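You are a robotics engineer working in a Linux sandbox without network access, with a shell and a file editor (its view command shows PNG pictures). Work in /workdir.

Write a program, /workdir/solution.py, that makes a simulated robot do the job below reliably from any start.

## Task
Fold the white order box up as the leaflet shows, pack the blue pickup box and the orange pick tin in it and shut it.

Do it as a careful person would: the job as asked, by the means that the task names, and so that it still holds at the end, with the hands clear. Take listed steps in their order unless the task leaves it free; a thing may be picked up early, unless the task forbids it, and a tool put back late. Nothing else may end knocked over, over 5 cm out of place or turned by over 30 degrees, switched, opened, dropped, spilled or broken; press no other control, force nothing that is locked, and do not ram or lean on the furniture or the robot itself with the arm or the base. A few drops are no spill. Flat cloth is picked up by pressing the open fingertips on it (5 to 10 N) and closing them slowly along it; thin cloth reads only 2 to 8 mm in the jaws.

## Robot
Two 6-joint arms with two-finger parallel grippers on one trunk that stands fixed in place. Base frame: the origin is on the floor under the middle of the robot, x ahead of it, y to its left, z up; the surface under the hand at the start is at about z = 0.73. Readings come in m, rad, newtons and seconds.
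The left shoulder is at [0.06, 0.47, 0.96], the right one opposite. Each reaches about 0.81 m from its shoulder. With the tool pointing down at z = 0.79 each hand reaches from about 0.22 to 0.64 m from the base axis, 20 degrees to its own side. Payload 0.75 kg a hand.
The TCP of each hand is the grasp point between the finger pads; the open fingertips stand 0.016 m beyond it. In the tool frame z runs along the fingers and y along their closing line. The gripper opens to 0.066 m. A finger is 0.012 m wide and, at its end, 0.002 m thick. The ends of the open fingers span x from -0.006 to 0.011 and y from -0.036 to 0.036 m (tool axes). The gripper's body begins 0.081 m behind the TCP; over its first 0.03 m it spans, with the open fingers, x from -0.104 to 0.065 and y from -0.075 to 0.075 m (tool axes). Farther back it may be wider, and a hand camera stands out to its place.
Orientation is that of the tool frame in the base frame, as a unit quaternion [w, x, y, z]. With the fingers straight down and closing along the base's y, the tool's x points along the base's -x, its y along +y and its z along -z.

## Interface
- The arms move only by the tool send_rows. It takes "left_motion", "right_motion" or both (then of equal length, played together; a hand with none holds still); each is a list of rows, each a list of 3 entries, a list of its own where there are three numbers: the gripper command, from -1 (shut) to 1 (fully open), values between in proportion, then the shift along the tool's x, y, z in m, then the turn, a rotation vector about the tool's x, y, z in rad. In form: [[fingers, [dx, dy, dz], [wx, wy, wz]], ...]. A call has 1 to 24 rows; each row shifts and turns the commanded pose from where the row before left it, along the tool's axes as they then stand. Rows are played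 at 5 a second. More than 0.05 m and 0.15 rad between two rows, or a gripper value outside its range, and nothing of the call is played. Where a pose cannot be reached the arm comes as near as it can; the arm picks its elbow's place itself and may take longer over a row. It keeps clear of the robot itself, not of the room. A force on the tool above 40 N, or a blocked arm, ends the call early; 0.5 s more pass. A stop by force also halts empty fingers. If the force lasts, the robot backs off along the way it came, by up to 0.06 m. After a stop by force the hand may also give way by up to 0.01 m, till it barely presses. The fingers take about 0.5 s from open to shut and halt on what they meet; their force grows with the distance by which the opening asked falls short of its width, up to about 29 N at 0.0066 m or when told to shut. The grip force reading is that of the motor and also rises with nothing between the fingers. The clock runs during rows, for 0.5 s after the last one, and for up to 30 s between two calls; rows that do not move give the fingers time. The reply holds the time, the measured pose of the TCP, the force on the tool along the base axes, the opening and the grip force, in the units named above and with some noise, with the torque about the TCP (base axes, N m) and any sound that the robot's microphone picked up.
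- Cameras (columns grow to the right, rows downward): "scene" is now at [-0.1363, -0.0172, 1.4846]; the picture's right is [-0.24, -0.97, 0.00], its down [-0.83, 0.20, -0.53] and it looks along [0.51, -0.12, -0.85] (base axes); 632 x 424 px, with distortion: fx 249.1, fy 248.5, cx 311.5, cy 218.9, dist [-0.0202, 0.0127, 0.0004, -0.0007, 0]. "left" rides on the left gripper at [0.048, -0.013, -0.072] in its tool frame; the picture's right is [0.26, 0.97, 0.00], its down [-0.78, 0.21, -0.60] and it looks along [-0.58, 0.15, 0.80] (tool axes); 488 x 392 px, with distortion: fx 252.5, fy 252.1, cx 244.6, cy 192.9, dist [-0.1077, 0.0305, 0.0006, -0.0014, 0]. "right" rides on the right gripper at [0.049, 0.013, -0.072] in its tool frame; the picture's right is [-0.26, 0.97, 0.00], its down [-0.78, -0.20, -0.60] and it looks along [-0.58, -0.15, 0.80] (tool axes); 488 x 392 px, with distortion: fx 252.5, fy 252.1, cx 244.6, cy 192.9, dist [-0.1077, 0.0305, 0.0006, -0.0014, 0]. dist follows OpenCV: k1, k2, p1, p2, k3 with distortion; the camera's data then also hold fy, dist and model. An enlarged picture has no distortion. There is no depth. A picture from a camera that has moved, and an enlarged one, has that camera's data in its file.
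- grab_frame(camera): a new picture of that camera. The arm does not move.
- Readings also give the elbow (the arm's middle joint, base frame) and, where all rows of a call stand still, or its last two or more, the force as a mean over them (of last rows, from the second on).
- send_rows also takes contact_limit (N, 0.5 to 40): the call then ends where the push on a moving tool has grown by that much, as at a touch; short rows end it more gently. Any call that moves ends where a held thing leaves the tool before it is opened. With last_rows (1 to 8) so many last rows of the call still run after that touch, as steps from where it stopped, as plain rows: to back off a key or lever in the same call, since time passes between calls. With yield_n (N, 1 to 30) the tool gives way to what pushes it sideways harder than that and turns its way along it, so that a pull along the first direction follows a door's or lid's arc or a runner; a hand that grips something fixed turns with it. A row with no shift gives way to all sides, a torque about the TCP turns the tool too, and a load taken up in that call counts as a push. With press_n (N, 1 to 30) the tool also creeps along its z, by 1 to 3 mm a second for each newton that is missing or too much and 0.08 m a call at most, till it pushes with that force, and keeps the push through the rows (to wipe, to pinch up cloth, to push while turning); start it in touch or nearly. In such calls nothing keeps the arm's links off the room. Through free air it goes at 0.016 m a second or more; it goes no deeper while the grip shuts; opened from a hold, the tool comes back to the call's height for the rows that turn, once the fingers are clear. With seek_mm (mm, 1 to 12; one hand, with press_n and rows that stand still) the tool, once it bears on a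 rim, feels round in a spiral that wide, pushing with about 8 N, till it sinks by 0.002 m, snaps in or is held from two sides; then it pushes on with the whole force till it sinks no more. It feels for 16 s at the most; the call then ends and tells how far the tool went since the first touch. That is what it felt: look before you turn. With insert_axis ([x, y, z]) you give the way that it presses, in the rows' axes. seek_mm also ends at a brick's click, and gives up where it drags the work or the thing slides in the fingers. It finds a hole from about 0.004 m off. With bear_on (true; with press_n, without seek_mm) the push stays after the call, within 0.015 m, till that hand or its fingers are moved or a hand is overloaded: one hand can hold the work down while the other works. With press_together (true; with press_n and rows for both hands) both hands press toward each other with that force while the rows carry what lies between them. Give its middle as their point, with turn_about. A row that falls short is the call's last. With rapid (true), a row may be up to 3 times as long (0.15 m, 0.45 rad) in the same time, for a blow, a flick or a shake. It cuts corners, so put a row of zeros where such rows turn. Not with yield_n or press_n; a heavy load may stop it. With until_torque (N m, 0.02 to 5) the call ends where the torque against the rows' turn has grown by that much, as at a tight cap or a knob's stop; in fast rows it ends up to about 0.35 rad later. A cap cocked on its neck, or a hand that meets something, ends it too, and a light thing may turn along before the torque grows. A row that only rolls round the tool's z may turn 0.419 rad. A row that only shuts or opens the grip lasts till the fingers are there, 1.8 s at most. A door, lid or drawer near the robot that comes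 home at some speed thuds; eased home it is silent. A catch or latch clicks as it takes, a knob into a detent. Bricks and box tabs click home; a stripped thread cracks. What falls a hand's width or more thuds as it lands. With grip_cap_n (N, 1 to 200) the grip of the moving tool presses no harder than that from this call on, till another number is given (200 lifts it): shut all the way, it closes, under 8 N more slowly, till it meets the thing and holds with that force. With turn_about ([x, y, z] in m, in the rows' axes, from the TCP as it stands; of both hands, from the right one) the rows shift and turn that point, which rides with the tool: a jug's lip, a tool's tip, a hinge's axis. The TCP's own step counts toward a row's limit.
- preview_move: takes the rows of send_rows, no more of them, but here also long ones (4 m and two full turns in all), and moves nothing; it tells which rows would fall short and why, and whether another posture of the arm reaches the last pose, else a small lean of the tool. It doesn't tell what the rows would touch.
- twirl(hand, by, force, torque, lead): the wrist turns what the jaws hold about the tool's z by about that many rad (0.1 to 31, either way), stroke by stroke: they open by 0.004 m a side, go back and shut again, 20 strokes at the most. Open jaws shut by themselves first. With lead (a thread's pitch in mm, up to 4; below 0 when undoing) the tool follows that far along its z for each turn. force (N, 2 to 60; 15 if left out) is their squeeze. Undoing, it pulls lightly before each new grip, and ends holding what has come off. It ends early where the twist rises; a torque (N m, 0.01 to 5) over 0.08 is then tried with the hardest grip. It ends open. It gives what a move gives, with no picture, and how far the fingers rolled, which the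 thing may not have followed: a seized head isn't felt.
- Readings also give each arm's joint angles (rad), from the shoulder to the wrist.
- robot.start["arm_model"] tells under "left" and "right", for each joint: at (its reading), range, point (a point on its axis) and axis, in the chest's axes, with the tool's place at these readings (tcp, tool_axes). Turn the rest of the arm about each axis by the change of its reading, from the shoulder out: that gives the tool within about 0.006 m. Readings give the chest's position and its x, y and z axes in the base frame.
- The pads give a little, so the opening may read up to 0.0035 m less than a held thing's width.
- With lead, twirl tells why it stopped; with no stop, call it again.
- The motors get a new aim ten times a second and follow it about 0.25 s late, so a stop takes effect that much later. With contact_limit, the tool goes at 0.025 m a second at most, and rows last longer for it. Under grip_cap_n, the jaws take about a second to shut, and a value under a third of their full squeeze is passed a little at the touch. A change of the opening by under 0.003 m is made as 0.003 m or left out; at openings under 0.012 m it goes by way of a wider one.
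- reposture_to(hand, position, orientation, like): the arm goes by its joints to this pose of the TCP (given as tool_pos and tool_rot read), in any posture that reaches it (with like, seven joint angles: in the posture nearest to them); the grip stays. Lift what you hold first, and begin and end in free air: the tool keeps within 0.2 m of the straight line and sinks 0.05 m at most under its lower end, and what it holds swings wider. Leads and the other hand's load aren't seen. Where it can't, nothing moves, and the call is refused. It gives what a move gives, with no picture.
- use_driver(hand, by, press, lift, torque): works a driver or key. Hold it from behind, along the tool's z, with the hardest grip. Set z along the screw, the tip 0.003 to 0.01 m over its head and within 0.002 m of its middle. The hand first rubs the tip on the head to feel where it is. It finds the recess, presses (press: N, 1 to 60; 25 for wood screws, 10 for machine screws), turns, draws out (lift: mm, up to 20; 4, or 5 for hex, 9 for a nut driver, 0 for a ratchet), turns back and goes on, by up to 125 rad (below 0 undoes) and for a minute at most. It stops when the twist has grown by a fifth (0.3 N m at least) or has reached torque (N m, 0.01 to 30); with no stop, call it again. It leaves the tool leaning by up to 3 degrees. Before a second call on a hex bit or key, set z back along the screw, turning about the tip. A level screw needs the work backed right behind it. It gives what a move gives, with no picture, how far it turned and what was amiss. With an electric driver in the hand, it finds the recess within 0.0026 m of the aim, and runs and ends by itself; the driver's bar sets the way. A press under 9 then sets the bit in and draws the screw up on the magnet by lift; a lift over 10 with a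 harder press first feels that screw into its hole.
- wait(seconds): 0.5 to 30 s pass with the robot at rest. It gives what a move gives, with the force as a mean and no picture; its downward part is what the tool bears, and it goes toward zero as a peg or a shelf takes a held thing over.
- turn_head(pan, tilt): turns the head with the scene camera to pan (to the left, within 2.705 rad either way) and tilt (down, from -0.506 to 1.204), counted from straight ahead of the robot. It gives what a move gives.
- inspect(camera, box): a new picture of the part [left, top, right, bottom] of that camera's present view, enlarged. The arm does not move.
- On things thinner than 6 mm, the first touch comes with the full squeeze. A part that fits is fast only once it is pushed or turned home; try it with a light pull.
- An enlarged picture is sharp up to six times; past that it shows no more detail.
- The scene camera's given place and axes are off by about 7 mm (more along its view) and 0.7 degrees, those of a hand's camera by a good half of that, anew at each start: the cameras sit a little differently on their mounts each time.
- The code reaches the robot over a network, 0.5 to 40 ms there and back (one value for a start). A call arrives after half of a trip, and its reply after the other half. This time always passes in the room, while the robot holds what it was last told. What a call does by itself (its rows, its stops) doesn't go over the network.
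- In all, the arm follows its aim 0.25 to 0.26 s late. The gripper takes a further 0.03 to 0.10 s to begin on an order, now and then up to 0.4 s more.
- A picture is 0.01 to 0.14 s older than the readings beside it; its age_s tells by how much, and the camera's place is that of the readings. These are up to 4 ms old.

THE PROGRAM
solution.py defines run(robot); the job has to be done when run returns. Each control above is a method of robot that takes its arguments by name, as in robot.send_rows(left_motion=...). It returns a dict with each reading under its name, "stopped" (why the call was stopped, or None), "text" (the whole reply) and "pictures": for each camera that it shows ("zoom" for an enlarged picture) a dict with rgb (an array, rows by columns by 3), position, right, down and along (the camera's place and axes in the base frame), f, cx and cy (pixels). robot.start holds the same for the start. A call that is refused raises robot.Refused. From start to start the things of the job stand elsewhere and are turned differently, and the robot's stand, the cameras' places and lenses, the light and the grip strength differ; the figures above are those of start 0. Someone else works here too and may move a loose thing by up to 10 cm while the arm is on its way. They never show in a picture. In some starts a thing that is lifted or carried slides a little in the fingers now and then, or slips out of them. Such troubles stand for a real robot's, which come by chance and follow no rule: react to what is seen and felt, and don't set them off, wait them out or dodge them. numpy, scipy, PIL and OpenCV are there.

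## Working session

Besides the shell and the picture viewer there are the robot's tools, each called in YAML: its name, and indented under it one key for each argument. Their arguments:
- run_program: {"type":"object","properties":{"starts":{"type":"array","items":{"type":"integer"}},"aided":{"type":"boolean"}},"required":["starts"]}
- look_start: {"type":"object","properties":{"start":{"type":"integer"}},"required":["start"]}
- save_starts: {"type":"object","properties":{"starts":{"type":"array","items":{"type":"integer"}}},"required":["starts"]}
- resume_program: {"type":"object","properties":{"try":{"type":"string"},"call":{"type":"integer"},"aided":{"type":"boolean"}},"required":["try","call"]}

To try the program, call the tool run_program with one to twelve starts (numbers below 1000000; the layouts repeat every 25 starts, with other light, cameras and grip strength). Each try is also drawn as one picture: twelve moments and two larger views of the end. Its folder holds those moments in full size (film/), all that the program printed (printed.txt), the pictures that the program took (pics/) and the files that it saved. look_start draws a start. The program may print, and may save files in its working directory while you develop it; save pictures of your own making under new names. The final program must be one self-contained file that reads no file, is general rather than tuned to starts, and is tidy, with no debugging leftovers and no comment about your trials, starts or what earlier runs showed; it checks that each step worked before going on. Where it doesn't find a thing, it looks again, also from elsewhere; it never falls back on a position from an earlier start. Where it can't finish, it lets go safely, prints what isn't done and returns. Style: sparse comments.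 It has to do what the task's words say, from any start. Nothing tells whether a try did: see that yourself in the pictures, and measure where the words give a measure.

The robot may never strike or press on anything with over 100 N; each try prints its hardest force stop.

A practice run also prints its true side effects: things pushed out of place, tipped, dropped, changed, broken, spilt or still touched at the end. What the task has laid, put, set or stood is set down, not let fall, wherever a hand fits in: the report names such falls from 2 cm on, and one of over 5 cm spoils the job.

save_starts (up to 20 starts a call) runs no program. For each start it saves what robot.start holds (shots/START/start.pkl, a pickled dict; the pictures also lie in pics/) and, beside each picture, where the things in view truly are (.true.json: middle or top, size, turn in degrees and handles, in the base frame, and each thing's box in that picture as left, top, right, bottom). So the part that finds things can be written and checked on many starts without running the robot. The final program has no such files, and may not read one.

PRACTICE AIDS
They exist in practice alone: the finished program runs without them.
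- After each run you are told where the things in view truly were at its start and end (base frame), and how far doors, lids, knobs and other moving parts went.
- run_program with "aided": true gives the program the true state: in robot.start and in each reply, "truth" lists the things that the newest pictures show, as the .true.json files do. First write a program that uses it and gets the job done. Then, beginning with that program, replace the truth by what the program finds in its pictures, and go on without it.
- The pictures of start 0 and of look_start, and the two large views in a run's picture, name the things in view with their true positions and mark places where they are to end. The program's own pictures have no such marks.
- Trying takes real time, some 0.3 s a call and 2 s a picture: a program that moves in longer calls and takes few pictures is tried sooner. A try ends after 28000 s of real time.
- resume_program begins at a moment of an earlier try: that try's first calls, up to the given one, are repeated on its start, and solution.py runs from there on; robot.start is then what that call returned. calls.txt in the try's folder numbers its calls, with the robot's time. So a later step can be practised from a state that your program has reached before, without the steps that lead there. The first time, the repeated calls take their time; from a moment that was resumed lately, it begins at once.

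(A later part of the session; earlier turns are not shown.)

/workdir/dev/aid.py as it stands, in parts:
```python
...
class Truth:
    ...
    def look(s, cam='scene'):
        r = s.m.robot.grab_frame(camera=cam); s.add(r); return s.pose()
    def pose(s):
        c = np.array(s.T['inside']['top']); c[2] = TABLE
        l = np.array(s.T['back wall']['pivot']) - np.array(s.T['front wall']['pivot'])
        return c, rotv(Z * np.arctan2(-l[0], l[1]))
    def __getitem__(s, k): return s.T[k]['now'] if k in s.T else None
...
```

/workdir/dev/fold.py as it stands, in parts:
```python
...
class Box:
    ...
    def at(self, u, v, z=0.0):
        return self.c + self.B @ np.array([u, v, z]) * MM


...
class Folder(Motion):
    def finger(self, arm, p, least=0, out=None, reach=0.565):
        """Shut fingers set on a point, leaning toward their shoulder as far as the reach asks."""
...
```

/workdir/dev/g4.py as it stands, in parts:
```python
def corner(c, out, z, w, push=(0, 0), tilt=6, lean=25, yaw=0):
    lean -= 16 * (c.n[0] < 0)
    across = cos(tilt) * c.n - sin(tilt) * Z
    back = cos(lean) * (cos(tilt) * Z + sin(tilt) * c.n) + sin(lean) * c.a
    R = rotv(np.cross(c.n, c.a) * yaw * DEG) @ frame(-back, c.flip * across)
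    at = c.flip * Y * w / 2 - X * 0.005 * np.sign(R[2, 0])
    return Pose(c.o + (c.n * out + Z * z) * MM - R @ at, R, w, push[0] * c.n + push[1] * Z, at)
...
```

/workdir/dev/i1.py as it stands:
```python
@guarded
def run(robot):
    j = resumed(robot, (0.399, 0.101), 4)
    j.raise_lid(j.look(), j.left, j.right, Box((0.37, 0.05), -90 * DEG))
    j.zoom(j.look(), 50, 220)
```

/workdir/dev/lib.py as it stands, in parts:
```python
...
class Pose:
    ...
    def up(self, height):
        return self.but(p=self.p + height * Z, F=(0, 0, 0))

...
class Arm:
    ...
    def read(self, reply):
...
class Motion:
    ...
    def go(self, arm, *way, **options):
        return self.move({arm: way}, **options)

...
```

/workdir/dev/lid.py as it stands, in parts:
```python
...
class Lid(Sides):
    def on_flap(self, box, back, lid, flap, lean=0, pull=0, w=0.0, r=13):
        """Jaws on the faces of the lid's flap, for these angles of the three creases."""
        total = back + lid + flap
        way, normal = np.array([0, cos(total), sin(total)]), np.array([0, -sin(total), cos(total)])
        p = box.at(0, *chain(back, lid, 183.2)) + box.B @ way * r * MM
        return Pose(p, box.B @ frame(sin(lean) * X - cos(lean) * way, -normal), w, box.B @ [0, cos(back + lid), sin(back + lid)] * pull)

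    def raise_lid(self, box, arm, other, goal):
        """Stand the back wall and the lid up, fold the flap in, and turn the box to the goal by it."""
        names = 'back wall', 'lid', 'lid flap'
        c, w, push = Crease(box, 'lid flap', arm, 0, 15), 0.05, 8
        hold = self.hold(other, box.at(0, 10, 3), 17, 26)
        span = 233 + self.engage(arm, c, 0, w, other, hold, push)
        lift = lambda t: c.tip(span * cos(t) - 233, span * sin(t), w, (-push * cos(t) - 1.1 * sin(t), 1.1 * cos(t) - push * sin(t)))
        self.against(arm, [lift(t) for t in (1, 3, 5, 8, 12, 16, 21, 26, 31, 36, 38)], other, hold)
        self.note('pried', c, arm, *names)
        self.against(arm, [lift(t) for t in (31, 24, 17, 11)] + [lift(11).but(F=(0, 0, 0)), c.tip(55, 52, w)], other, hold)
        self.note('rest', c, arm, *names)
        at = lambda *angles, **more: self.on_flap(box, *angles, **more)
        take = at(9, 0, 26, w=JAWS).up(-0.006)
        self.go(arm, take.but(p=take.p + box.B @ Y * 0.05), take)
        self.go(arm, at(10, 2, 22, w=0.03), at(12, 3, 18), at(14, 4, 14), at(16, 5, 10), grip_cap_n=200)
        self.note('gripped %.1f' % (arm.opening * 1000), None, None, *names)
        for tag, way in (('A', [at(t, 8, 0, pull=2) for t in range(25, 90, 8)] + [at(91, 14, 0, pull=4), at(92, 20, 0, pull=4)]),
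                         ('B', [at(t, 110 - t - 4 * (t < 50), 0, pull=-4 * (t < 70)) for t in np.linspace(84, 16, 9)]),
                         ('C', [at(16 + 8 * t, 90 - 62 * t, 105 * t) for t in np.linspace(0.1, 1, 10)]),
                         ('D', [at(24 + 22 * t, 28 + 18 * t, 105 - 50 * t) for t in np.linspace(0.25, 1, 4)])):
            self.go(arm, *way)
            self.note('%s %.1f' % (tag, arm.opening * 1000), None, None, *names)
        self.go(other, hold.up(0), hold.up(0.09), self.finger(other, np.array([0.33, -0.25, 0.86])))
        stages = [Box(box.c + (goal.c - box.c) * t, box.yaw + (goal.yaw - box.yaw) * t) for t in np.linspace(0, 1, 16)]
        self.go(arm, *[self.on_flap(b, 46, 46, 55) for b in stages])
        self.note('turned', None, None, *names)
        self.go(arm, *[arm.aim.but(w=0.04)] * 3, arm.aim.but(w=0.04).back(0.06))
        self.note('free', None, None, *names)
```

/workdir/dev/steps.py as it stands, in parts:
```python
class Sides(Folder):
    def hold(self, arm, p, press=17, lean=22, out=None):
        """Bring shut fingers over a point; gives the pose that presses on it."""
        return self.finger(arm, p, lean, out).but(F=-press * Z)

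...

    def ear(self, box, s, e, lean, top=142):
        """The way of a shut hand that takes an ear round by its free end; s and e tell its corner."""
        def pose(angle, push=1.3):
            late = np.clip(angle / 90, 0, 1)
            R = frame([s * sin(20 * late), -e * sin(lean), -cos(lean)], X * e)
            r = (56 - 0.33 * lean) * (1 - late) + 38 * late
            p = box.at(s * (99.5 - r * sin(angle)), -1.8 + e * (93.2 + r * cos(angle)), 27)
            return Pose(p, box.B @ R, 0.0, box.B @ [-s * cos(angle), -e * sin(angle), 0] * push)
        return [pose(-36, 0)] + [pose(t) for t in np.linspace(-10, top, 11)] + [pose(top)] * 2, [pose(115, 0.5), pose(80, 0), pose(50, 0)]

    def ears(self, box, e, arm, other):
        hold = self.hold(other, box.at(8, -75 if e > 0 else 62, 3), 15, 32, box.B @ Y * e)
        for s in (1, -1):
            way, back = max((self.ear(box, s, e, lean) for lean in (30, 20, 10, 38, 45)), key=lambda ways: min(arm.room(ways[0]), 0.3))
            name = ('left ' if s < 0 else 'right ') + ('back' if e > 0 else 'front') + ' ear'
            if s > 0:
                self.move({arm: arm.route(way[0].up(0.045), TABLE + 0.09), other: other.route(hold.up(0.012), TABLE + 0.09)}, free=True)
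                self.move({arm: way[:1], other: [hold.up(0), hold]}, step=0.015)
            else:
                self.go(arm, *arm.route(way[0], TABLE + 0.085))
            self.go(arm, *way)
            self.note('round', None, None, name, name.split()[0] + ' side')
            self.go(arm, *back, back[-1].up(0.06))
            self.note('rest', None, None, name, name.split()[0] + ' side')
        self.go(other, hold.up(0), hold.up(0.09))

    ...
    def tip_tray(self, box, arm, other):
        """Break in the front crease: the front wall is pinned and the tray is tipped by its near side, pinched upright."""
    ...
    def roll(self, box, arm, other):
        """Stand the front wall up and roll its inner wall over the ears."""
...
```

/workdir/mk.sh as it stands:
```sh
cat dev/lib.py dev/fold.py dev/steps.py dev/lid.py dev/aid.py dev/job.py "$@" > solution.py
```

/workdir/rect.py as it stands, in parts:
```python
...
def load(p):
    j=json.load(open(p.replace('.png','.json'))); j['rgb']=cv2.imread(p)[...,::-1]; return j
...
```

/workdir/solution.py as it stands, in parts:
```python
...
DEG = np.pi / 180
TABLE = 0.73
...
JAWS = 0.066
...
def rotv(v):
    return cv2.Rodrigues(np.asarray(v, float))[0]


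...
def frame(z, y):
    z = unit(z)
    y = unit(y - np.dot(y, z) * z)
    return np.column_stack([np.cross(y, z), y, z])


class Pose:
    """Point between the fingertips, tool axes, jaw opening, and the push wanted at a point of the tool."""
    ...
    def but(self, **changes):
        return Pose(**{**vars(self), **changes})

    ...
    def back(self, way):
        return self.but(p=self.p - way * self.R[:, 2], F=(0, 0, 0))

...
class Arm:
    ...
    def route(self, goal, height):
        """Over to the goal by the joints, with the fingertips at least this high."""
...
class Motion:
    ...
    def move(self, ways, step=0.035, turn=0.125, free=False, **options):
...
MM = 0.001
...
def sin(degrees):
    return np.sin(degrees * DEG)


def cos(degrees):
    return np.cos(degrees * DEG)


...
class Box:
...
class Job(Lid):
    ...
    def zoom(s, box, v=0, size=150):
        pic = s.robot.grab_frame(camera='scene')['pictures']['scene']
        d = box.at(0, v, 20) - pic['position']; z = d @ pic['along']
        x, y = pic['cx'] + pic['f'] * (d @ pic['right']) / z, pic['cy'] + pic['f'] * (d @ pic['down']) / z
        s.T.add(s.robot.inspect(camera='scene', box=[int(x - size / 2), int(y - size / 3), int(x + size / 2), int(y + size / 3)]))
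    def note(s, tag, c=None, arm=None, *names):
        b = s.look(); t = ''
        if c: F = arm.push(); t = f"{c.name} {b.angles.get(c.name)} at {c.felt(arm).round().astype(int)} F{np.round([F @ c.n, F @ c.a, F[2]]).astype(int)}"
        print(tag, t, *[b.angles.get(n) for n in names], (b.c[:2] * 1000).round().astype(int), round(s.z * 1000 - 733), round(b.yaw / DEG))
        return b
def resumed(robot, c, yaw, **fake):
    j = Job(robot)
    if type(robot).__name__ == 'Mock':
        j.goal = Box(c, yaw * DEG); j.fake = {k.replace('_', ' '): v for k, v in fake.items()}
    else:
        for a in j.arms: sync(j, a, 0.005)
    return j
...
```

View /workdir/runs/051_start10/film.png

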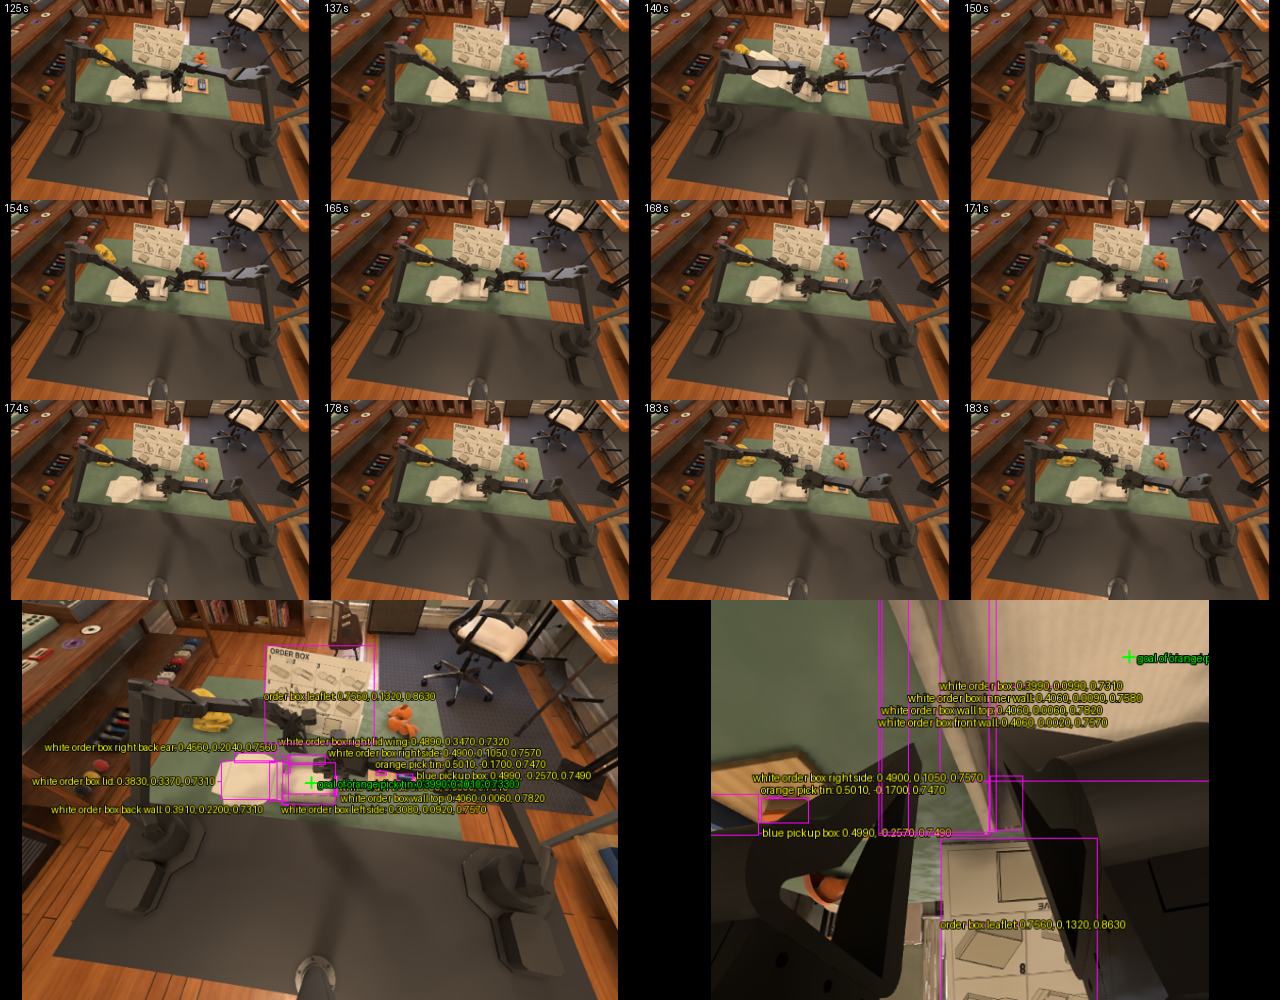

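```bash
cd /workdir && cat mock.py mont.py && ls runs | tail -5 && ls shots/10 shots/10/pics && sh mk.sh dev/i1.py && python mock.py 10 | cut -c1-200 | tail -40
```

```text
import sys,pickle,json,runpy,copy,numpy as np
sys.path.insert(0,'dev'); import lib
SEEN=set()
import traceback
def where(): return [f'{f.name}:{f.lineno}' for f in traceback.extract_stack() if 'solution' in f.filename and f.name not in('move','go','against','run','travel')]
DENSE=np.array([[x,y,z] for xs,y0,zs in (((-22,0,22),75,(-97,-124)),((48,65),22,(-86,-108)),((-50,-77,-104),30,(-121,-156)),((-35,0,35),35,(-150,-183,-216,-250)),((-15,15),20,(-40,)),((0,),2,(0,))) for x in xs for y in np.linspace(-y0,y0,2+y0//20) for z in zs])/1000
class Mock:
    class Refused(Exception): pass
    def __init__(s,n):
        s.start=pickle.load(open(f'shots/{n}/start.pkl','rb')); T={}
        for c in ['scene','left','right']:
            for x in json.load(open(f'shots/{n}/pics/000_{c}.true.json'))['things']: T[x['name']]=x
        s.start['truth']=list(T.values()); s.r=copy.deepcopy(s.start); s.A={h:lib.Arm(h,s.start) for h in('left','right')}; s.n=0
        for a in s.A.values(): a.c=(a.tip-0.016*a.R[:,2],a.R)
    def send_rows(s,**kw):
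        s.n+=1
        for i in range(max(len(v) for k,v in kw.items() if 'motion' in k)):
            for h,a in s.A.items():
                if h+'_motion' not in kw: continue
                p,R=a.c; g,d,w=kw[h+'_motion'][i]
                if np.linalg.norm(d)>0.05 or np.linalg.norm(w)>0.15: print('TOOFAR',h,s.n,np.round(d,3),np.round(w,3))
                p=p+R@d; R=R@lib.rotv(w); s.r[h+'_opening']=(g+1)*0.033
                P=lib.Pose(p+0.016*R[:,2],R); q,re=a.ik(P.p,P.R)
                if (a.room([P])<-0.15 and (re>0.6 or q[1]>1.2 or q[4]<0.15 or re<0.59)) and (h,s.n) not in SEEN:
                    SEEN.add((h,s.n)); hull=P.p+lib.HULL@P.R.T
                    print('UNREACH',h,s.n,where(),p.round(3),'reach %.3f plate %.3f'%(re,np.maximum(hull[:,0]-0.205,hull[:,2]-0.84).min()),q.round(1))
                a.c=(p,R); s.r[h+'_tool_pos']=list(p); s.r[h+'_tool_rot']=list(np.roll(lib.Rot.from_matrix(R).as_quat(),1))
            A,B=[a.c[0]+(DENSE+[0,0,0.016])@a.c[1].T for a in s.A.values()]
            gap=np.linalg.norm(A[:,None]-B[None],axis=2).min()
            if gap<0.03 and ('g',s.n) not in SEEN: SEEN.add(('g',s.n)); print('UNR HANDS',s.n,where(),round(gap,3))
        return dict(s.r, text="")
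    def preview_move(s,**kw): return {"text":"ok"}
    def __getattr__(s,k):
        def f(**kw):
            r=copy.copy(s.r); r['pictures']=dict(r['pictures'],zoom=r['pictures']['scene']); return r
        return f
Mock.dummy=1
runpy.run_path('solution.py')['run'](Mock(int(sys.argv[1])))
import sys,glob,cv2,numpy as np
d=sorted(glob.glob('runs/*'))[-1] if sys.argv[1]=='last' else glob.glob('runs/%s*'%sys.argv[1])[0]
pat=sys.argv[2] if len(sys.argv)>2 else 'zoom'
f=sorted(x for x in glob.glob(d+'/pics/*.png') if any(p in x.split('/')[-1] for p in pat.split(',')) and '000_' not in x)
if len(sys.argv)>3: f=eval('f['+sys.argv[3]+']')
W=int(sys.argv[4]) if len(sys.argv)>4 else 520
ims=[]
for x in f:
    im=cv2.imread(x); im=cv2.resize(im,(W,int(W*0.7)),interpolation=cv2.INTER_AREA); im=(255*(im/255.)**0.8).astype(np.uint8)
    cv2.putText(im,x.split('/')[-1][:-4],(4,16),0,0.5,(0,255,255),1); ims.append(im)
n=min(len(ims),1600//W if len(ims)!=4 else 2)
while len(ims)%n: ims.append(ims[0]*0)
cv2.imwrite('v/m.png',np.vstack([np.hstack(ims[i:i+n]) for i in range(0,len(ims),n)])); print(d,len(f))
047_start10
048_start10
049_start10
050_start10
051_start10
shots/10:
pics
start.pkl

shots/10/pics:
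000_left.json
000_left.png
000_left.true.json
000_right.json
000_right.png
000_right.true.json
000_scene.json
000_scene.png
000_scene.true.json
engaged lid flap None at [25 -1] F[ 0 -2 -8] [399 101] -733 4
pried lid flap None at [-30 174] F[ -1  -3 -10] -0.0 0.0 None [399 101] -733 4
rest lid flap None at [56 52] F[-1  0  1] -0.0 0.0 None [399 101] -733 4
gripped 0.0  -0.0 0.0 None [399 101] -733 4
A 0.0  -0.0 0.0 None [399 101] -733 4
B 0.0  -0.0 0.0 None [399 101] -733 4
C 0.0  -0.0 0.0 None [399 101] -733 4
UNREACH left 12 ['raise_lid:493'] [0.391 0.199 0.969] reach 0.568 plate 0.149 [-0.9  0.8  0.9  0.6  2.2 -0.8]
D 0.0  -0.0 0.0 None [399 101] -733 4
UNR HANDS 13 ['raise_lid:495'] 0.023
UNREACH left 14 ['raise_lid:497'] [0.391 0.199 0.969] reach 0.568 plate 0.149 [-0.9  0.8  0.9  0.6  2.2 -0.8]
turned  -0.0 0.0 None [399 101] -733 4
free  -0.0 0.0 None [399 101] -733 4
```

```bash
cd /workdir && python - <<'E'
import re
s=open('dev/lid.py').read()
s=s.replace("at = lambda *angles, **more: self.on_flap(box, *angles, **more)","at = lambda *angles, **more: self.on_flap(box, *angles, lean=25, **more)")
s=s.replace("self.on_flap(b, 46, 46, 55) for","self.on_flap(b, 46, 46, 55, 25) for")
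s=s.replace("self.go(other, hold.up(0), hold.up(0.09), self.finger(other, np.array([0.33, -0.25, 0.86])))",
"self.go(other, hold.up(0), *[self.finger(other, box.at(0, v, z), 26) for v, z in ((-50, 65), (-110, 75), (-330, 130))])")
open('dev/lid.py','w').write(s)
E
sh mk.sh dev/i1.py && python mock.py 10 | cut -c1-200 | grep -E "UNR|TOO|Err|FAIL"
```

```text
UNR HANDS 13 ['raise_lid:495'] 0.027
```

resume_program:
  try: "051_start10"
  call: 227
  aided: true

```text
start 10: the program ran to its end; ended at 226 s after 46 calls; force stops 0; side effects: none; picture: runs/052_start10/film.png
truly, at the start (base frame, m): white order box middle [0.447, 0.113, 0.731], turned 2.0 degrees; blue pickup box middle [0.499, -0.257, 0.749], turned -179.0 degrees; white order box inside top [0.447, 0.115, 0.733], turned 2.0 degrees; orange pick tin middle [0.501, -0.17, 0.747], turned 173.0 degrees; white order box left side middle [0.33, 0.109, 0.731], turned to 0.0 degrees (shut 90.0, open 0.0); white order box inner wall middle [0.453, -0.065, 0.731], turned to 0.0 degrees (shut 90.0, open 0.0); order board middle [0.5, -0.215, 0.734], turned 178.0 degrees; white order box wall top middle [0.452, -0.037, 0.731], turned to -0.0 degrees (shut 90.0, open 0.0); white order box left front ear middle [0.335, -0.013, 0.731], turned to -0.0 degrees (shut 90.0, open 0.0); white order box left back ear middle [0.326, 0.23, 0.731], turned to 0.0 degrees (shut 90.0, open 0.0); white order box front wall middle [0.451, -0.009, 0.731], turned to -0.0 degrees (shut 90.0, open 0.0); white order box back wall middle [0.443, 0.235, 0.731], turned to -0.0 degrees (shut 90.0, open 0.0); white order box right front ear middle [0.568, -0.005, 0.731], turned to -0.0 degrees (shut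 90.0, open 0.0); white order box left lid wing middle [0.332, 0.351, 0.731], turned to 0.0 degrees (shut 90.0, open 0.0); white order box right side middle [0.564, 0.117, 0.731], turned to 0.0 degrees (shut 90.0, open 0.0); white order box lid middle [0.438, 0.351, 0.731], turned to 0.0 degrees (shut 90.0, open 0.0)
truly, at the end (base frame, m): white order box middle [0.399, 0.101, 0.732], turned 5.0 degrees; blue pickup box middle [0.499, -0.257, 0.749], turned -179.0 degrees; white order box inside top [0.399, 0.102, 0.733], turned 5.0 degrees; orange pick tin middle [0.501, -0.17, 0.747], turned 173.0 degrees; order board middle [0.5, -0.215, 0.734], turned 178.0 degrees; white order box wall top middle [0.407, 0.008, 0.782], turned to 79.5 degrees (shut 90.0, open 0.0); white order box right side middle [0.491, 0.108, 0.757], turned to 89.0 degrees (shut 90.0, open 0.0); white order box inner wall middle [0.406, 0.011, 0.758], turned to 99.5 degrees (shut 90.0, open 0.0); white order box front wall middle [0.407, 0.004, 0.757], turned to 89.5 degrees (shut 90.0, open 0.0); white order box right back ear middle [0.456, 0.207, 0.757], turned to 73.2 degrees (shut 90.0, open 0.0); white order box left front ear middle [0.344, 0.003, 0.757], turned to 89.6 degrees (shut 90.0, open 0.0); white order box left side middle [0.308, 0.094, 0.757], turned to 88.8 degrees (shut 90.0, open 0.0); white order box left back ear middle [0.327, 0.194, 0.757], turned to 78.5 degrees (shut 90.0, open 0.0); white order box back wall middle [0.39, 0.222, 0.732], turned to -0.0 degrees (shut 90.0, open 0.0); white order box lid middle [0.38, 0.338, 0.731], turned to 0.0 degrees (shut 90.0, open 0.0); order box leaflet middle [0.756, 0.132, 0.863], turned -100.0 degrees
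truly, parts that move: white order box left side turns from 90 (shut) to 0 (open) degrees: 0 at the start, 0 to 92 on the way, 88.8 at the end; white order box inner wall turns from 90 (shut) to 0 (open) degrees: 0 at the start, 0 to 109.4 on the way, 99.5 at the end; white order box wall top turns from 90 (shut) to 0 (open) degrees: -0 at the start, -0 to 97.5 on the way, 79.5 at the end; white order box left front ear turns from 90 (shut) to 0 (open) degrees: -0 at the start, -0 to 91.1 on the way, 89.6 at the end; white order box left back ear turns from 90 (shut) to 0 (open) degrees: 0 at the start, 0 to 78.7 on the way, 78.5 at the end; white order box front wall turns from 90 (shut) to 0 (open) degrees: -0 at the start, -0.1 to 90.4 on the way, 89.5 at the end; white order box back wall turns from 90 (shut) to 0 (open) degrees: -0 at the start, -2.8 to -0 on the way, -0 at the end; white order box right front ear turns from 90 (shut) to 0 (open) degrees: -0 at the start, -0 to 124 on the way, 89.6 at the end
engaged lid flap 0.0 at [53  1] F[-15 -10 -25] [400 102] 0 4
pried lid flap 0.7 at [-28 161] F[2 4 8] 0.0 -0.0 0.7 [399 102] 0 4
rest lid flap 0.7 at [55 50] F[ 1  6 10] 0.0 -0.0 0.7 [399 102] 0 4
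gripped 0.0  0.0 -0.0 0.7 [399 102] 0 5
A 0.0  0.0 -0.0 0.7 [399 102] 0 5
B 0.0  0.0 -0.0 0.7 [399 102] 0 5
C 0.0  0.0 -0.0 0.7 [399 102] 0 5
D 0.0  0.0 -0.0 0.7 [399 102] 0 5
turned  -0.0 0.0 0.7 [399 102] 0 4
free  -0.0 0.0 0.7 [399 102] 0 4
```

```bash
cd /workdir && tail -50 runs/052_start10/calls.txt | head -24 | cut -c1-220; ls runs/052_start10 runs/052_start10/film runs/052_start10/pics
```

```text
224 183.2 s send_rows
225 183.2 s grab_frame
226 183.3 s grab_frame
227 183.3 s inspect
228 184.1 s reposture_to
229 184.9 s reposture_to
230 184.9 s grab_frame
231 185.0 s preview_move
232 190.1 s send_rows
233 190.2 s preview_move
234 191.4 s send_rows
235 191.4 s preview_move
236 193.7 s send_rows
237 193.7 s preview_move
238 194.8 s send_rows
239 194.9 s grab_frame
240 194.9 s preview_move
241 197.9 s send_rows
242 197.9 s grab_frame
243 197.9 s preview_move
244 200.1 s send_rows
245 200.1 s grab_frame
246 200.2 s preview_move
247 202.5 s send_rows
runs/052_start10:
calls.txt
film
film.png
pics
printed.txt
solution.py

runs/052_start10/film:
00_125s.png
01_142s.png
02_160s.png
03_179s.png
04_195s.png
05_198s.png
06_200s.png
07_209s.png
08_214s.png
09_224s.png
10_226s.png
11_226s.png

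runs/052_start10/pics:
258_zoom.json
258_zoom.png
261_scene.json
261_scene.png
271_scene.json
271_scene.png
274_scene.json
274_scene.png
277_scene.json
277_scene.png
282_scene.json
282_scene.png
285_scene.json
285_scene.png
288_scene.json
288_scene.png
291_scene.json
291_scene.png
294_scene.json
294_scene.png
299_scene.json
299_scene.png
302_scene.json
302_scene.png
303_scene.json
303_scene.png
304_scene.json
304_scene.png
305_zoom.json
305_zoom.png
```

```bash
cd /workdir && python - <<'E'
import cv2,numpy as np
ims=[cv2.imread('runs/052_start10/film/%s.png'%n) for n in ('04_195s','05_198s')]
print(ims[0].shape)
h,w=ims[0].shape[:2]
cv2.imwrite('v/m.png',np.hstack([cv2.resize(im[int(h*.25):int(h*.6),int(w*.2):int(w*.6)],(640,375),interpolation=cv2.INTER_CUBIC) for im in ims]))
E
```

```text
(400, 640, 3)
```

View /workdir/v/m.png

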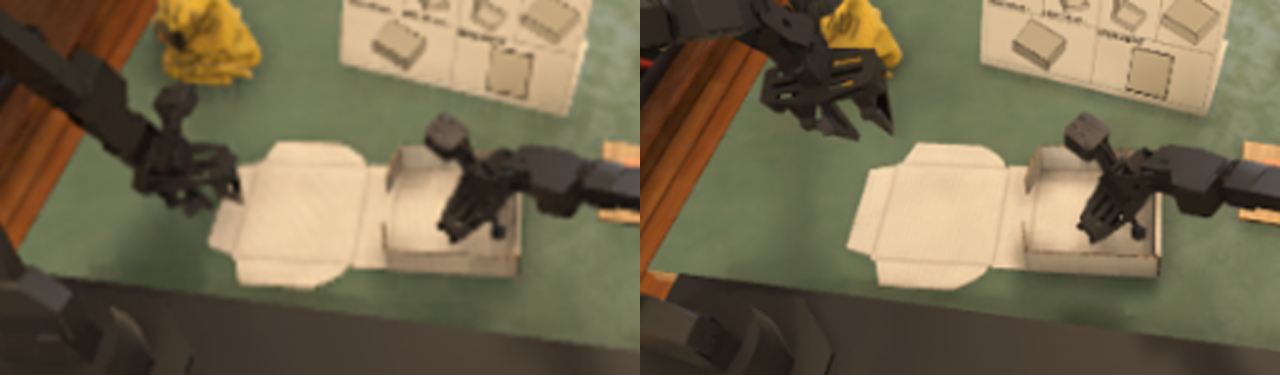

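```bash
cd /workdir
python - <<'E'
s=open('dev/lid.py').read()
i=s.index("    def raise_lid")
s=s[:i]+'''    def on_front(self, box, tilt=0, w=0.0):
        """Jaws on the faces of the front wall, with the tray tipped on that wall's foot."""
        Q, foot = rotv(box.B @ X * tilt * DEG), box.at(0, -100)
        return Pose(foot + Q @ (box.at(10, -95, 24) - foot), Q @ frame(box.B @ [sin(25), 0, -cos(25)], box.B @ Y), w)

    def raise_lid(self, box, arm, other, goal):
        """Stand the back wall and the lid up, fold the flap in, and turn the box to the goal by it."""
        names = 'back wall', 'lid', 'lid flap'
        at = lambda *angles, **more: self.on_flap(box, *angles, lean=25, **more)
        wait, hold = at(0, 0, 35, w=JAWS).but(p=box.at(0, 364, 38)), self.on_front(box)
        self.move({arm: arm.route(wait.up(0.04), TABLE + 0.09), other: other.route(hold.but(w=0.045).up(0.05), TABLE + 0.085)}, free=True)
        self.move({arm: [wait], other: [hold.but(w=0.045)]}, free=True, step=0.015)
        self.go(other, *[hold.but(w=w) for w in (0.03, 0.015, 0, 0)], grip_cap_n=200)
        self.note('front %.1f' % (other.opening * 1000), None, None, 'wall top', 'inner wall')
        self.go(other, *[self.on_front(box, t) for t in (3, 6, 10, 14, 14)])
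        self.note('tipped', None, None, *names)
        self.zoom(box, 200, 200)
        self.go(arm, wait.but(p=box.at(0, 338, 44)), at(9, 2, 19, w=0.045), at(9, 2, 16, w=0.02), at(9, 2, 14), at(9, 2, 14), step=0.012)
        self.go(other, *[self.on_front(box, t) for t in (9, 4, 0)], hold.but(F=-3 * Z))
        self.note('gripped %.1f' % (arm.opening * 1000), None, None, *names)
        for tag, way in (('A', [at(t, 8, 0, pull=2) for t in range(17, 90, 8)] + [at(91, 14, 0, pull=4), at(92, 20, 0, pull=4)]),
                         ('B', [at(t, 112 - t, 0, pull=-4 * (t < 70)) for t in np.linspace(84, 14, 9)]),
                         ('C', [at(14 + 10 * t, 98 - 70 * t, 105 * t) for t in np.linspace(0.1, 1, 10)]),
                         ('D', [at(24 + 14 * t, 28 + 18 * t, 105 - 50 * t) for t in np.linspace(0.25, 1, 4)])):
            self.go(arm, *way)
            self.note('%s %.1f' % (tag, arm.opening * 1000), None, None, *names)
            self.zoom(box, 150, 240)
        self.go(other, hold, *[hold.but(w=0.03)] * 2, hold.but(w=0.03).up(0.04), self.finger(other, box.at(0, -200, 80), 26).but(w=0.03),
                self.finger(other, np.array([0.33, -0.3, 0.87])))
        stages = [Box(box.c + (goal.c - box.c) * t, box.yaw + (goal.yaw - box.yaw) * t) for t in np.linspace(0, 1, 16)]
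        self.go(arm, *[self.on_flap(b, 38, 46, 55, 25) for b in stages])
        self.note('turned', None, None, *names)
        self.go(arm, *[arm.aim.but(w=0.04)] * 3, arm.aim.but(w=0.04).back(0.06))
        self.note('free', None, None, *names)
'''
open('dev/lid.py','w').write(s)
E
sh mk.sh dev/i1.py && python mock.py 10 | cut -c1-200 | grep -E "UNR|TOO|Err|FAIL"; grep -n "self.go(arm, \*way)" solution.py
```

```text
UNR HANDS 8 ['raise_lid:497'] 0.026
UNR HANDS 11 ['raise_lid:500'] 0.027
380:            self.go(arm, *way)
497:            self.go(arm, *way)
```

resume_program:
  try: "051_start10"
  call: 227
  aided: true

```text
start 10: the program ran to its end; ended at 221 s after 51 calls; force stops 0; side effects: none; picture: runs/053_start10/film.png
truly, at the start (base frame, m): white order box middle [0.447, 0.113, 0.731], turned 2.0 degrees; blue pickup box middle [0.499, -0.257, 0.749], turned -179.0 degrees; white order box inside top [0.447, 0.115, 0.733], turned 2.0 degrees; orange pick tin middle [0.501, -0.17, 0.747], turned 173.0 degrees; white order box left side middle [0.33, 0.109, 0.731], turned to 0.0 degrees (shut 90.0, open 0.0); white order box inner wall middle [0.453, -0.065, 0.731], turned to 0.0 degrees (shut 90.0, open 0.0); order board middle [0.5, -0.215, 0.734], turned 178.0 degrees; white order box wall top middle [0.452, -0.037, 0.731], turned to -0.0 degrees (shut 90.0, open 0.0); white order box left front ear middle [0.335, -0.013, 0.731], turned to -0.0 degrees (shut 90.0, open 0.0); white order box left back ear middle [0.326, 0.23, 0.731], turned to 0.0 degrees (shut 90.0, open 0.0); white order box front wall middle [0.451, -0.009, 0.731], turned to -0.0 degrees (shut 90.0, open 0.0); white order box back wall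 middle [0.443, 0.235, 0.731], turned to -0.0 degrees (shut 90.0, open 0.0); white order box right front ear middle [0.568, -0.005, 0.731], turned to -0.0 degrees (shut 90.0, open 0.0); white order box left lid wing middle [0.332, 0.351, 0.731], turned to 0.0 degrees (shut 90.0, open 0.0); white order box right side middle [0.564, 0.117, 0.731], turned to 0.0 degrees (shut 90.0, open 0.0); white order box lid middle [0.438, 0.351, 0.731], turned to 0.0 degrees (shut 90.0, open 0.0)
truly, at the end (base frame, m): white order box middle [0.349, 0.064, 0.732], turned -89.0 degrees; blue pickup box middle [0.499, -0.257, 0.749], turned -179.0 degrees; white order box inside top [0.351, 0.064, 0.733], turned -89.0 degrees; orange pick tin middle [0.501, -0.17, 0.747], turned 173.0 degrees; white order box lid flap middle [0.622, 0.067, 0.882], turned to 52.2 degrees (shut 90.0, open 0.0); white order box lid middle [0.56, 0.067, 0.797], turned to 45.5 degrees (shut 90.0, open 0.0); white order box left lid wing middle [0.561, 0.173, 0.799], turned to 1.3 degrees (shut 90.0, open 0.0); white order box left back ear middle [0.447, 0.13, 0.757], turned to 78.5 degrees (shut 90.0, open 0.0); order board middle [0.5, -0.215, 0.734], turned 178.0 degrees; white order box right back ear middle [0.451, 0.0, 0.757], turned to 73.2 degrees (shut 90.0, open 0.0); white order box right lid wing middle [0.563, -0.04, 0.799], turned to 1.3 degrees (shut 90.0, open 0.0); white order box back wall middle [0.471, 0.065, 0.732], turned to -0.3 degrees (shut 90.0, open 0.0); white order box left side middle [0.348, 0.156, 0.757], turned to 88.9 degrees (shut 90.0, open 0.0); white order box right side middle [0.35, -0.028, 0.757], turned to 88.9 degrees (shut 90.0, open 0.0); white order box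 wall top middle [0.255, 0.063, 0.782], turned to 81.4 degrees (shut 90.0, open 0.0); white order box inner wall middle [0.259, 0.063, 0.758], turned to 97.7 degrees (shut 90.0, open 0.0)
truly, parts that move: white order box left side turns from 90 (shut) to 0 (open) degrees: 0 at the start, 0 to 88.9 on the way, 88.9 at the end; white order box inner wall turns from 90 (shut) to 0 (open) degrees: 0 at the start, 0 to 100.4 on the way, 97.7 at the end; white order box wall top turns from 90 (shut) to 0 (open) degrees: -0 at the start, -0 to 82.7 on the way, 81.4 at the end; white order box left front ear turns from 90 (shut) to 0 (open) degrees: -0 at the start, -0 to 89.6 on the way, 89.6 at the end; white order box left back ear turns from 90 (shut) to 0 (open) degrees: 0 at the start, 0 to 78.6 on the way, 78.5 at the end; white order box front wall turns from 90 (shut) to 0 (open) degrees: -0 at the start, -0 to 90.5 on the way, 90.3 at the end; white order box back wall turns from 90 (shut) to 0 (open) degrees: -0 at the start, -0.3 to 13.8 on the way, -0.3 at the end; white order box right front ear turns from 90 (shut) to 0 (open) degrees: -0 at the start, -0 to 90 on the way, 89.8 at the end
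front 8.3  80.3 100.2 [399  96] 0 4
tipped  -0.0 -4.3 0.0 [400  93] 23 4
gripped 12.7  -0.0 6.7 0.4 [402  94] 0 5
A 2.4  -0.0 98.3 -5.0 [397  96] 13 4
B 2.2  -0.0 107.3 4.7 [395  95] 0 6
C 2.7  4.9 38.4 105.2 [394  99] 6 5
D 2.2  6.1 70.6 59.0 [393  99] 5 6
turned  4.0 72.0 58.5 [353  64] 4 -35
free  -0.3 45.5 52.2 [351  64] 0 -33
```

```bash
cd /workdir && python mont.py last zoom 0:6 530
```

```text
runs/053_start10 6
```

View /workdir/v/m.png

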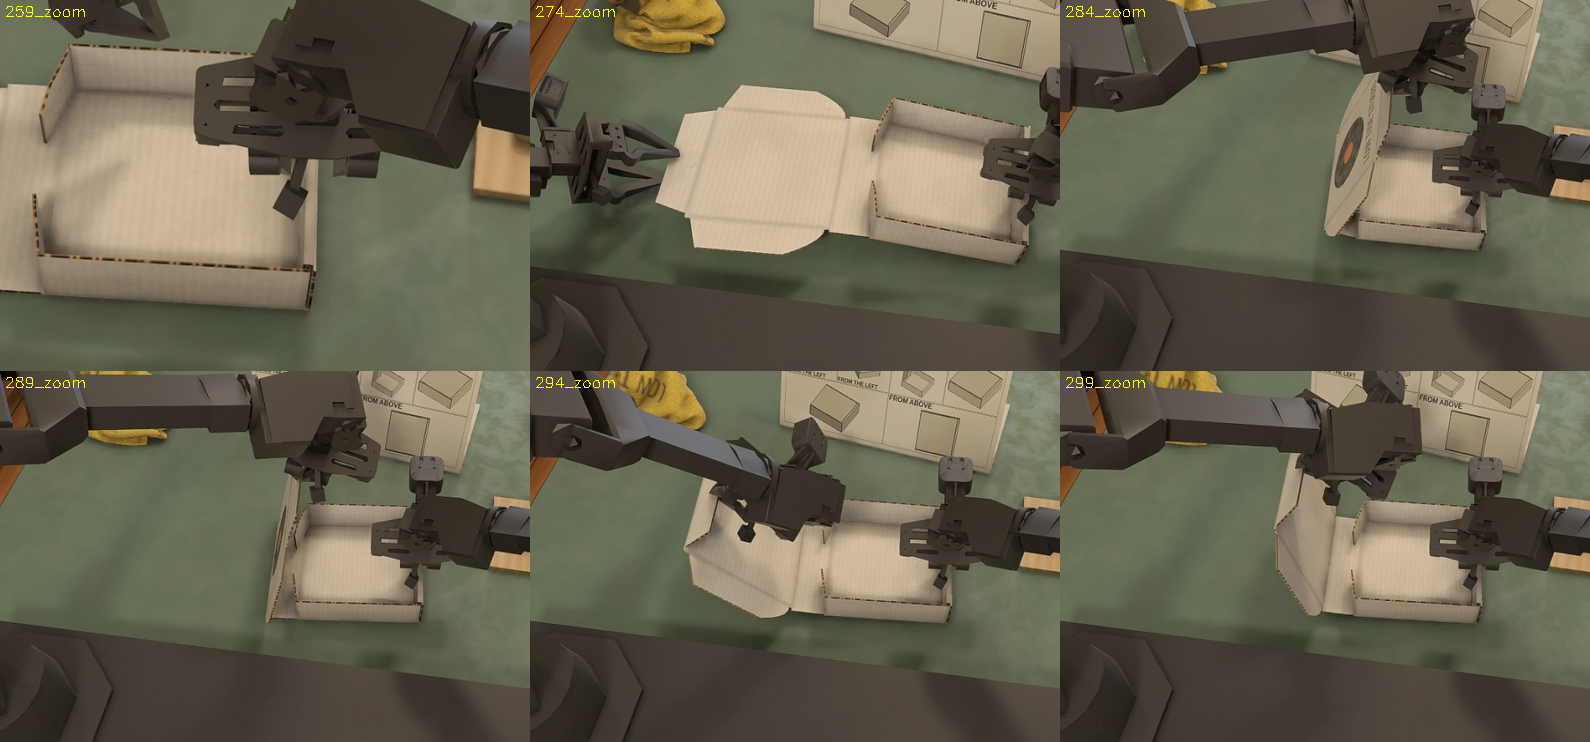

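```bash
cd /workdir
cat dev/h1.py dev/h4.py dev/g7.py; python - <<'E'
import json
for x in json.load(open('/workdir/shots/10/pics/000_scene.true.json'))['things']:
    if 'inside' in x['name'] or 'back wall' in x['name']: print(x)
E
```

```text
@guarded
def run(robot):
    j = Job(robot); box = j.look()
    spots = ([(0, 230), (30, 170), (40, 120)], [(0, -170), (-40, -170), (0, -125)])
    j.shift(box, Box((0.428, 0.10), 8 * DEG), spots)
    S = lambda: j.note('rest', None, None, 'left side', 'right side')
    j.pry_side(j.look(), 'left side', j.right, j.left)
    j.pry_side(S(), 'right side', j.left, j.right)
    j.sweep(S(), 'right side', j.left, j.right)
    j.sweep(S(), 'left side', j.right, j.left)
    j.zoom(S())
@guarded
def run(robot):
    j = resumed(robot, (0.401, 0.10), 2)
    box = j.look()
    j.tip_tray(box, j.left, j.right)
    j.roll(box, j.right, j.left)
def run(robot):
    j = Job(robot); box = j.look()
    spots = ([(0, 230), (30, 170), (40, 120)], [(0, -170), (-40, -170), (0, -125)])
    j.shift(box, Box((0.42, 0.10), 8 * DEG), spots)
    S = lambda: j.note('rest', None, None, 'left side', 'right side')
    j.pry_side(j.look(), 'left side', j.right, j.left)
    j.pry_side(S(), 'right side', j.left, j.right)
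    j.sweep(S(), 'right side', j.left, j.right)
    j.sweep(S(), 'left side', j.right, j.left)
    j.fake = {'left side': 75, 'right side': 75}
    j.shift(S(), Box((0.38, 0.10), -2 * DEG), ([(0, 200)], [(0, -175)]))
    j.ears(S(), 1, j.left, j.right)
    j.ears(S(), -1, j.right, j.left)
    box = S(); j.zoom(box)
    j.pry(Crease(box, 'front wall', j.right, 0, 10), 0, 0, j.right, j.left, j.hold(j.left, box.at(0, 0, 3), 17, 18), 8)
    j.roll(j.note('rest', None, None, 'front wall', 'wall top', 'inner wall'), j.right, j.left)
{'name': 'white order box inside', 'top': [0.447, 0.115, 0.733], 'size': [0.156, 0.156], 'yaw': 2.0}
{'name': 'white order box back wall', 'centre': [0.443, 0.235, 0.731], 'moves': 'turns', 'axis': [1.0, 0.04, 0.0], 'pivot': [0.444, 0.21, 0.731], 'now': -0.0, 'shut_open': [90.0, 0.0], 'box': [260, 161, 282, 200]}
```

```bash
cd /workdir && python - <<'E'
s=open('dev/steps.py').read()
i=s.index("    def ear(self"); k=s.index("    def ears(self")
s=s[:i]+'''    def ear(self, box, s, e, lean, top=162):
        """One finger takes an ear round by its free end, then the jaws pinch it toward its side; s and e tell the corner."""
        def pose(angle, push=1.3):
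            late = np.clip(angle / 90, 0, 1)
            r = (56 - 0.33 * lean) * (1 - late) + 38 * late
            w = min(60, 2 * r * sin(angle) - 8) if angle > 90 else 60
            p = box.at(s * (99.5 - r * sin(angle) + w / 2), -1.8 + e * (93.2 + r * cos(angle)), 27 + w / 2 * sin(-6))
            R = frame([-s * sin(6), -e * sin(lean), -cos(lean)], X * e)
            return Pose(p, box.B @ R, w * MM, box.B @ [-s * cos(angle), -e * sin(angle), 0] * push * (angle < 140))
        return ([pose(-36, 0)] + [pose(t) for t in np.linspace(-10, top, 12)] + [pose(top)] * 3,
                [pose(t, 0) for t in (140, 115, 90, 65)])

'''+s[k:]
s=s.replace("self.note('round', None, None, name,","self.note('round %.1f' % (arm.opening * 1000), None, None, name,")
open('dev/steps.py','w').write(s)
s=open('dev/aid.py').read()
s=s.replace("        return c, rotv(Z * np.arctan2(-l[0], l[1]))","        a, b = np.arctan2(-l[0], l[1]), s.T['inside']['yaw'] * DEG\n        return c, rotv(Z * (a if abs(a - b) < 0.6 * DEG else b))")
open('dev/aid.py','w').write(s)
E
cat > dev/i2.py <<'E'
@guarded
def run(robot):
    j = resumed(robot, (0.397, 0.098), 2, left_side=72, right_side=72)
    S = lambda: j.note('rest', None, None, 'left side', 'right side')
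    j.ears(S(), 1, j.left, j.right)
    j.ears(S(), -1, j.right, j.left)
    box = S(); j.zoom(box)
    j.tip_tray(box, j.left, j.right)
    j.roll(box, j.right, j.left)
    j.raise_lid(j.look(), j.left, j.right, Box((0.37, 0.05), -90 * DEG))
    j.zoom(j.look(), 50, 220)
E
sh mk.sh dev/i2.py && python mock.py 10 | cut -c1-200 | grep -E "UNR|TOO|Err|FAIL"; sed -n 100,116p runs/037_start10/calls.txt; head -12 runs/041_start10/printed.txt; tail -8 runs/041_start10/solution.py
```

```text
UNREACH left 5 ['ears:381'] [0.227 0.231 0.766] reach 0.254 plate -0.009 [-1.   0.2  2.5 -0.   0.2  0.6]
UNREACH left 6 ['ears:382'] [0.227 0.231 0.766] reach 0.254 plate -0.009 [-1.   0.2  2.5 -0.   0.2  0.6]
UNREACH right 9 ['ears:378'] [ 0.559 -0.039  0.83 ] reach 0.600 plate 0.289 [ 0.5  1.2  0.5  0.8  1.3 -1.3]
UNREACH right 10 ['ears:379'] [ 0.556 -0.036  0.794] reach 0.600 plate 0.286 [ 0.5  1.3  0.5  0.8  1.2 -1.4]
UNREACH right 11 ['ears:382'] [ 0.555 -0.036  0.763] reach 0.602 plate 0.286 [ 0.5  1.4  0.4  0.8  1.2 -1.4]
UNREACH right 13 ['ears:381'] [ 0.239 -0.05   0.767] reach 0.418 plate -0.005 [ 1.2  0.6  1.8 -0.   0.6 -0.4]
UNREACH right 14 ['ears:382'] [ 0.239 -0.05   0.767] reach 0.418 plate -0.005 [ 1.2  0.6  1.8 -0.   0.6 -0.4]
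UNR HANDS 49 ['raise_lid:499'] 0.024
UNR HANDS 52 ['raise_lid:502'] 0.026
100 73.0 s preview_move
101 74.9 s send_rows
102 75.0 s preview_move
103 77.1 s send_rows
104 77.1 s grab_frame
105 77.2 s preview_move
106 81.5 s send_rows
107 81.6 s preview_move
108 85.7 s send_rows
109 85.8 s preview_move
110 86.7 s send_rows
111 86.7 s grab_frame
112 86.8 s preview_move
113 90.5 s send_rows
114 90.6 s preview_move
115 92.1 s send_rows
116 92.1 s preview_move
rest  None None [397  98] 0 2
round  143.0 67.1 [399 101] 0 2
rest  73.1 67.1 [399 101] 0 2
round  152.5 67.2 [399 101] 0 2
rest  78.7 67.2 [399 101] 0 2
rest  67.2 67.1 [400 101] 0 2
round  144.7 66.6 [401 100] 0 2
rest  73.8 66.6 [401 100] 0 2
round  155.3 67.4 [401 100] 0 2
rest  80.3 67.3 [401 100] 0 2
rest  67.3 66.6 [401 100] 0 2
engaged front wall 0.0 at [102   1] F[-8 -1 -2] [401 100] 0 2
def run(robot):
    j = resumed(robot, (0.399, 0.10), 2, left_side=73, right_side=71)
    S = lambda: j.note('rest', None, None, 'left side', 'right side')
    j.ears(S(), 1, j.left, j.right)
    j.ears(S(), -1, j.right, j.left)
    box = S(); j.zoom(box)
    j.pry(Crease(box, 'front wall', j.right, 0, 10), 0, 0, j.right, j.left, j.hold(j.left, box.at(0, 20, 3), 17, 30, -box.B @ Y), 8)
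    j.roll(j.note('rest', None, None, 'front wall', 'wall top', 'inner wall'), j.right, j.left)
```

```bash
cd /workdir && python - <<'E'
s=open('dev/steps.py').read()
s=s.replace("w = min(60, 2 * r * sin(angle) - 8) if angle > 90 else 60","w = min(60, 2 * r * sin(angle) - 8) if angle > 90 else np.clip(1.2 * angle, 0, 60)")
s=s.replace("27 + w / 2 * sin(-6))","27 - w / 2 * sin(6 * late))").replace("R = frame([-s * sin(6), -e","R = frame([-s * sin(6 * late), -e")
s=s.replace("[pose(-36, 0)] + [pose(t) for t in np.linspace(-10, top, 12)] + [pose(top)] * 3,","[pose(-36, 0)] + [pose(t) for t in (-10, 5, 20, 35, 50, 50, 65, 80, 95, 110, 125, 140, 152, top, top, top, top)],")
open('dev/steps.py','w').write(s)
E
sh mk.sh dev/i2.py && python mock.py 10 | cut -c1-200 | grep -E "UNR|TOO|Err|FAIL"
```

```text
UNREACH right 11 ['ears:382'] [0.493 0.03  0.765] reach 0.587 plate 0.224 [ 0.7  1.2  0.7  0.8  1.  -1.4]
UNR HANDS 49 ['raise_lid:499'] 0.024
UNR HANDS 52 ['raise_lid:502'] 0.026
```

```bash
cd /workdir && sed -i "s/^    j.ears(S(), 1, j.left, j.right)/    j.shift(S(), Box((0.385, 0.09), 0 * DEG), ([(0, 200)], [(0, -175)]))\n&/" dev/i2.py && sh mk.sh dev/i2.py && python mock.py 10 | cut -c1-200 | grep -E "UNR|TOO|Err|FAIL"
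```

```text
UNREACH right 17 ['ears:382'] [0.284 0.018 0.772] reach 0.465 plate -0.004 [ 1.1  0.7  1.6  0.1  0.5 -0.5]
UNR HANDS 52 ['raise_lid:499'] 0.023
UNR HANDS 55 ['raise_lid:502'] 0.025
```

```bash
cd /workdir && python - <<'E'
s=open('dev/steps.py').read()
s=s.replace("27 - w / 2 * sin(6 * late))","27)").replace("R = frame([-s * sin(6 * late), -e","R = frame([0, -e")
open('dev/steps.py','w').write(s)
E
sed -i "s/(0.385, 0.09)/(0.388, 0.08)/" dev/i2.py; sh mk.sh dev/i2.py && python mock.py 10 | cut -c1-200 | grep -E "UNR|TOO|Err|FAIL"
```

```text
UNR HANDS 52 ['raise_lid:499'] 0.024
UNR HANDS 55 ['raise_lid:502'] 0.026
```

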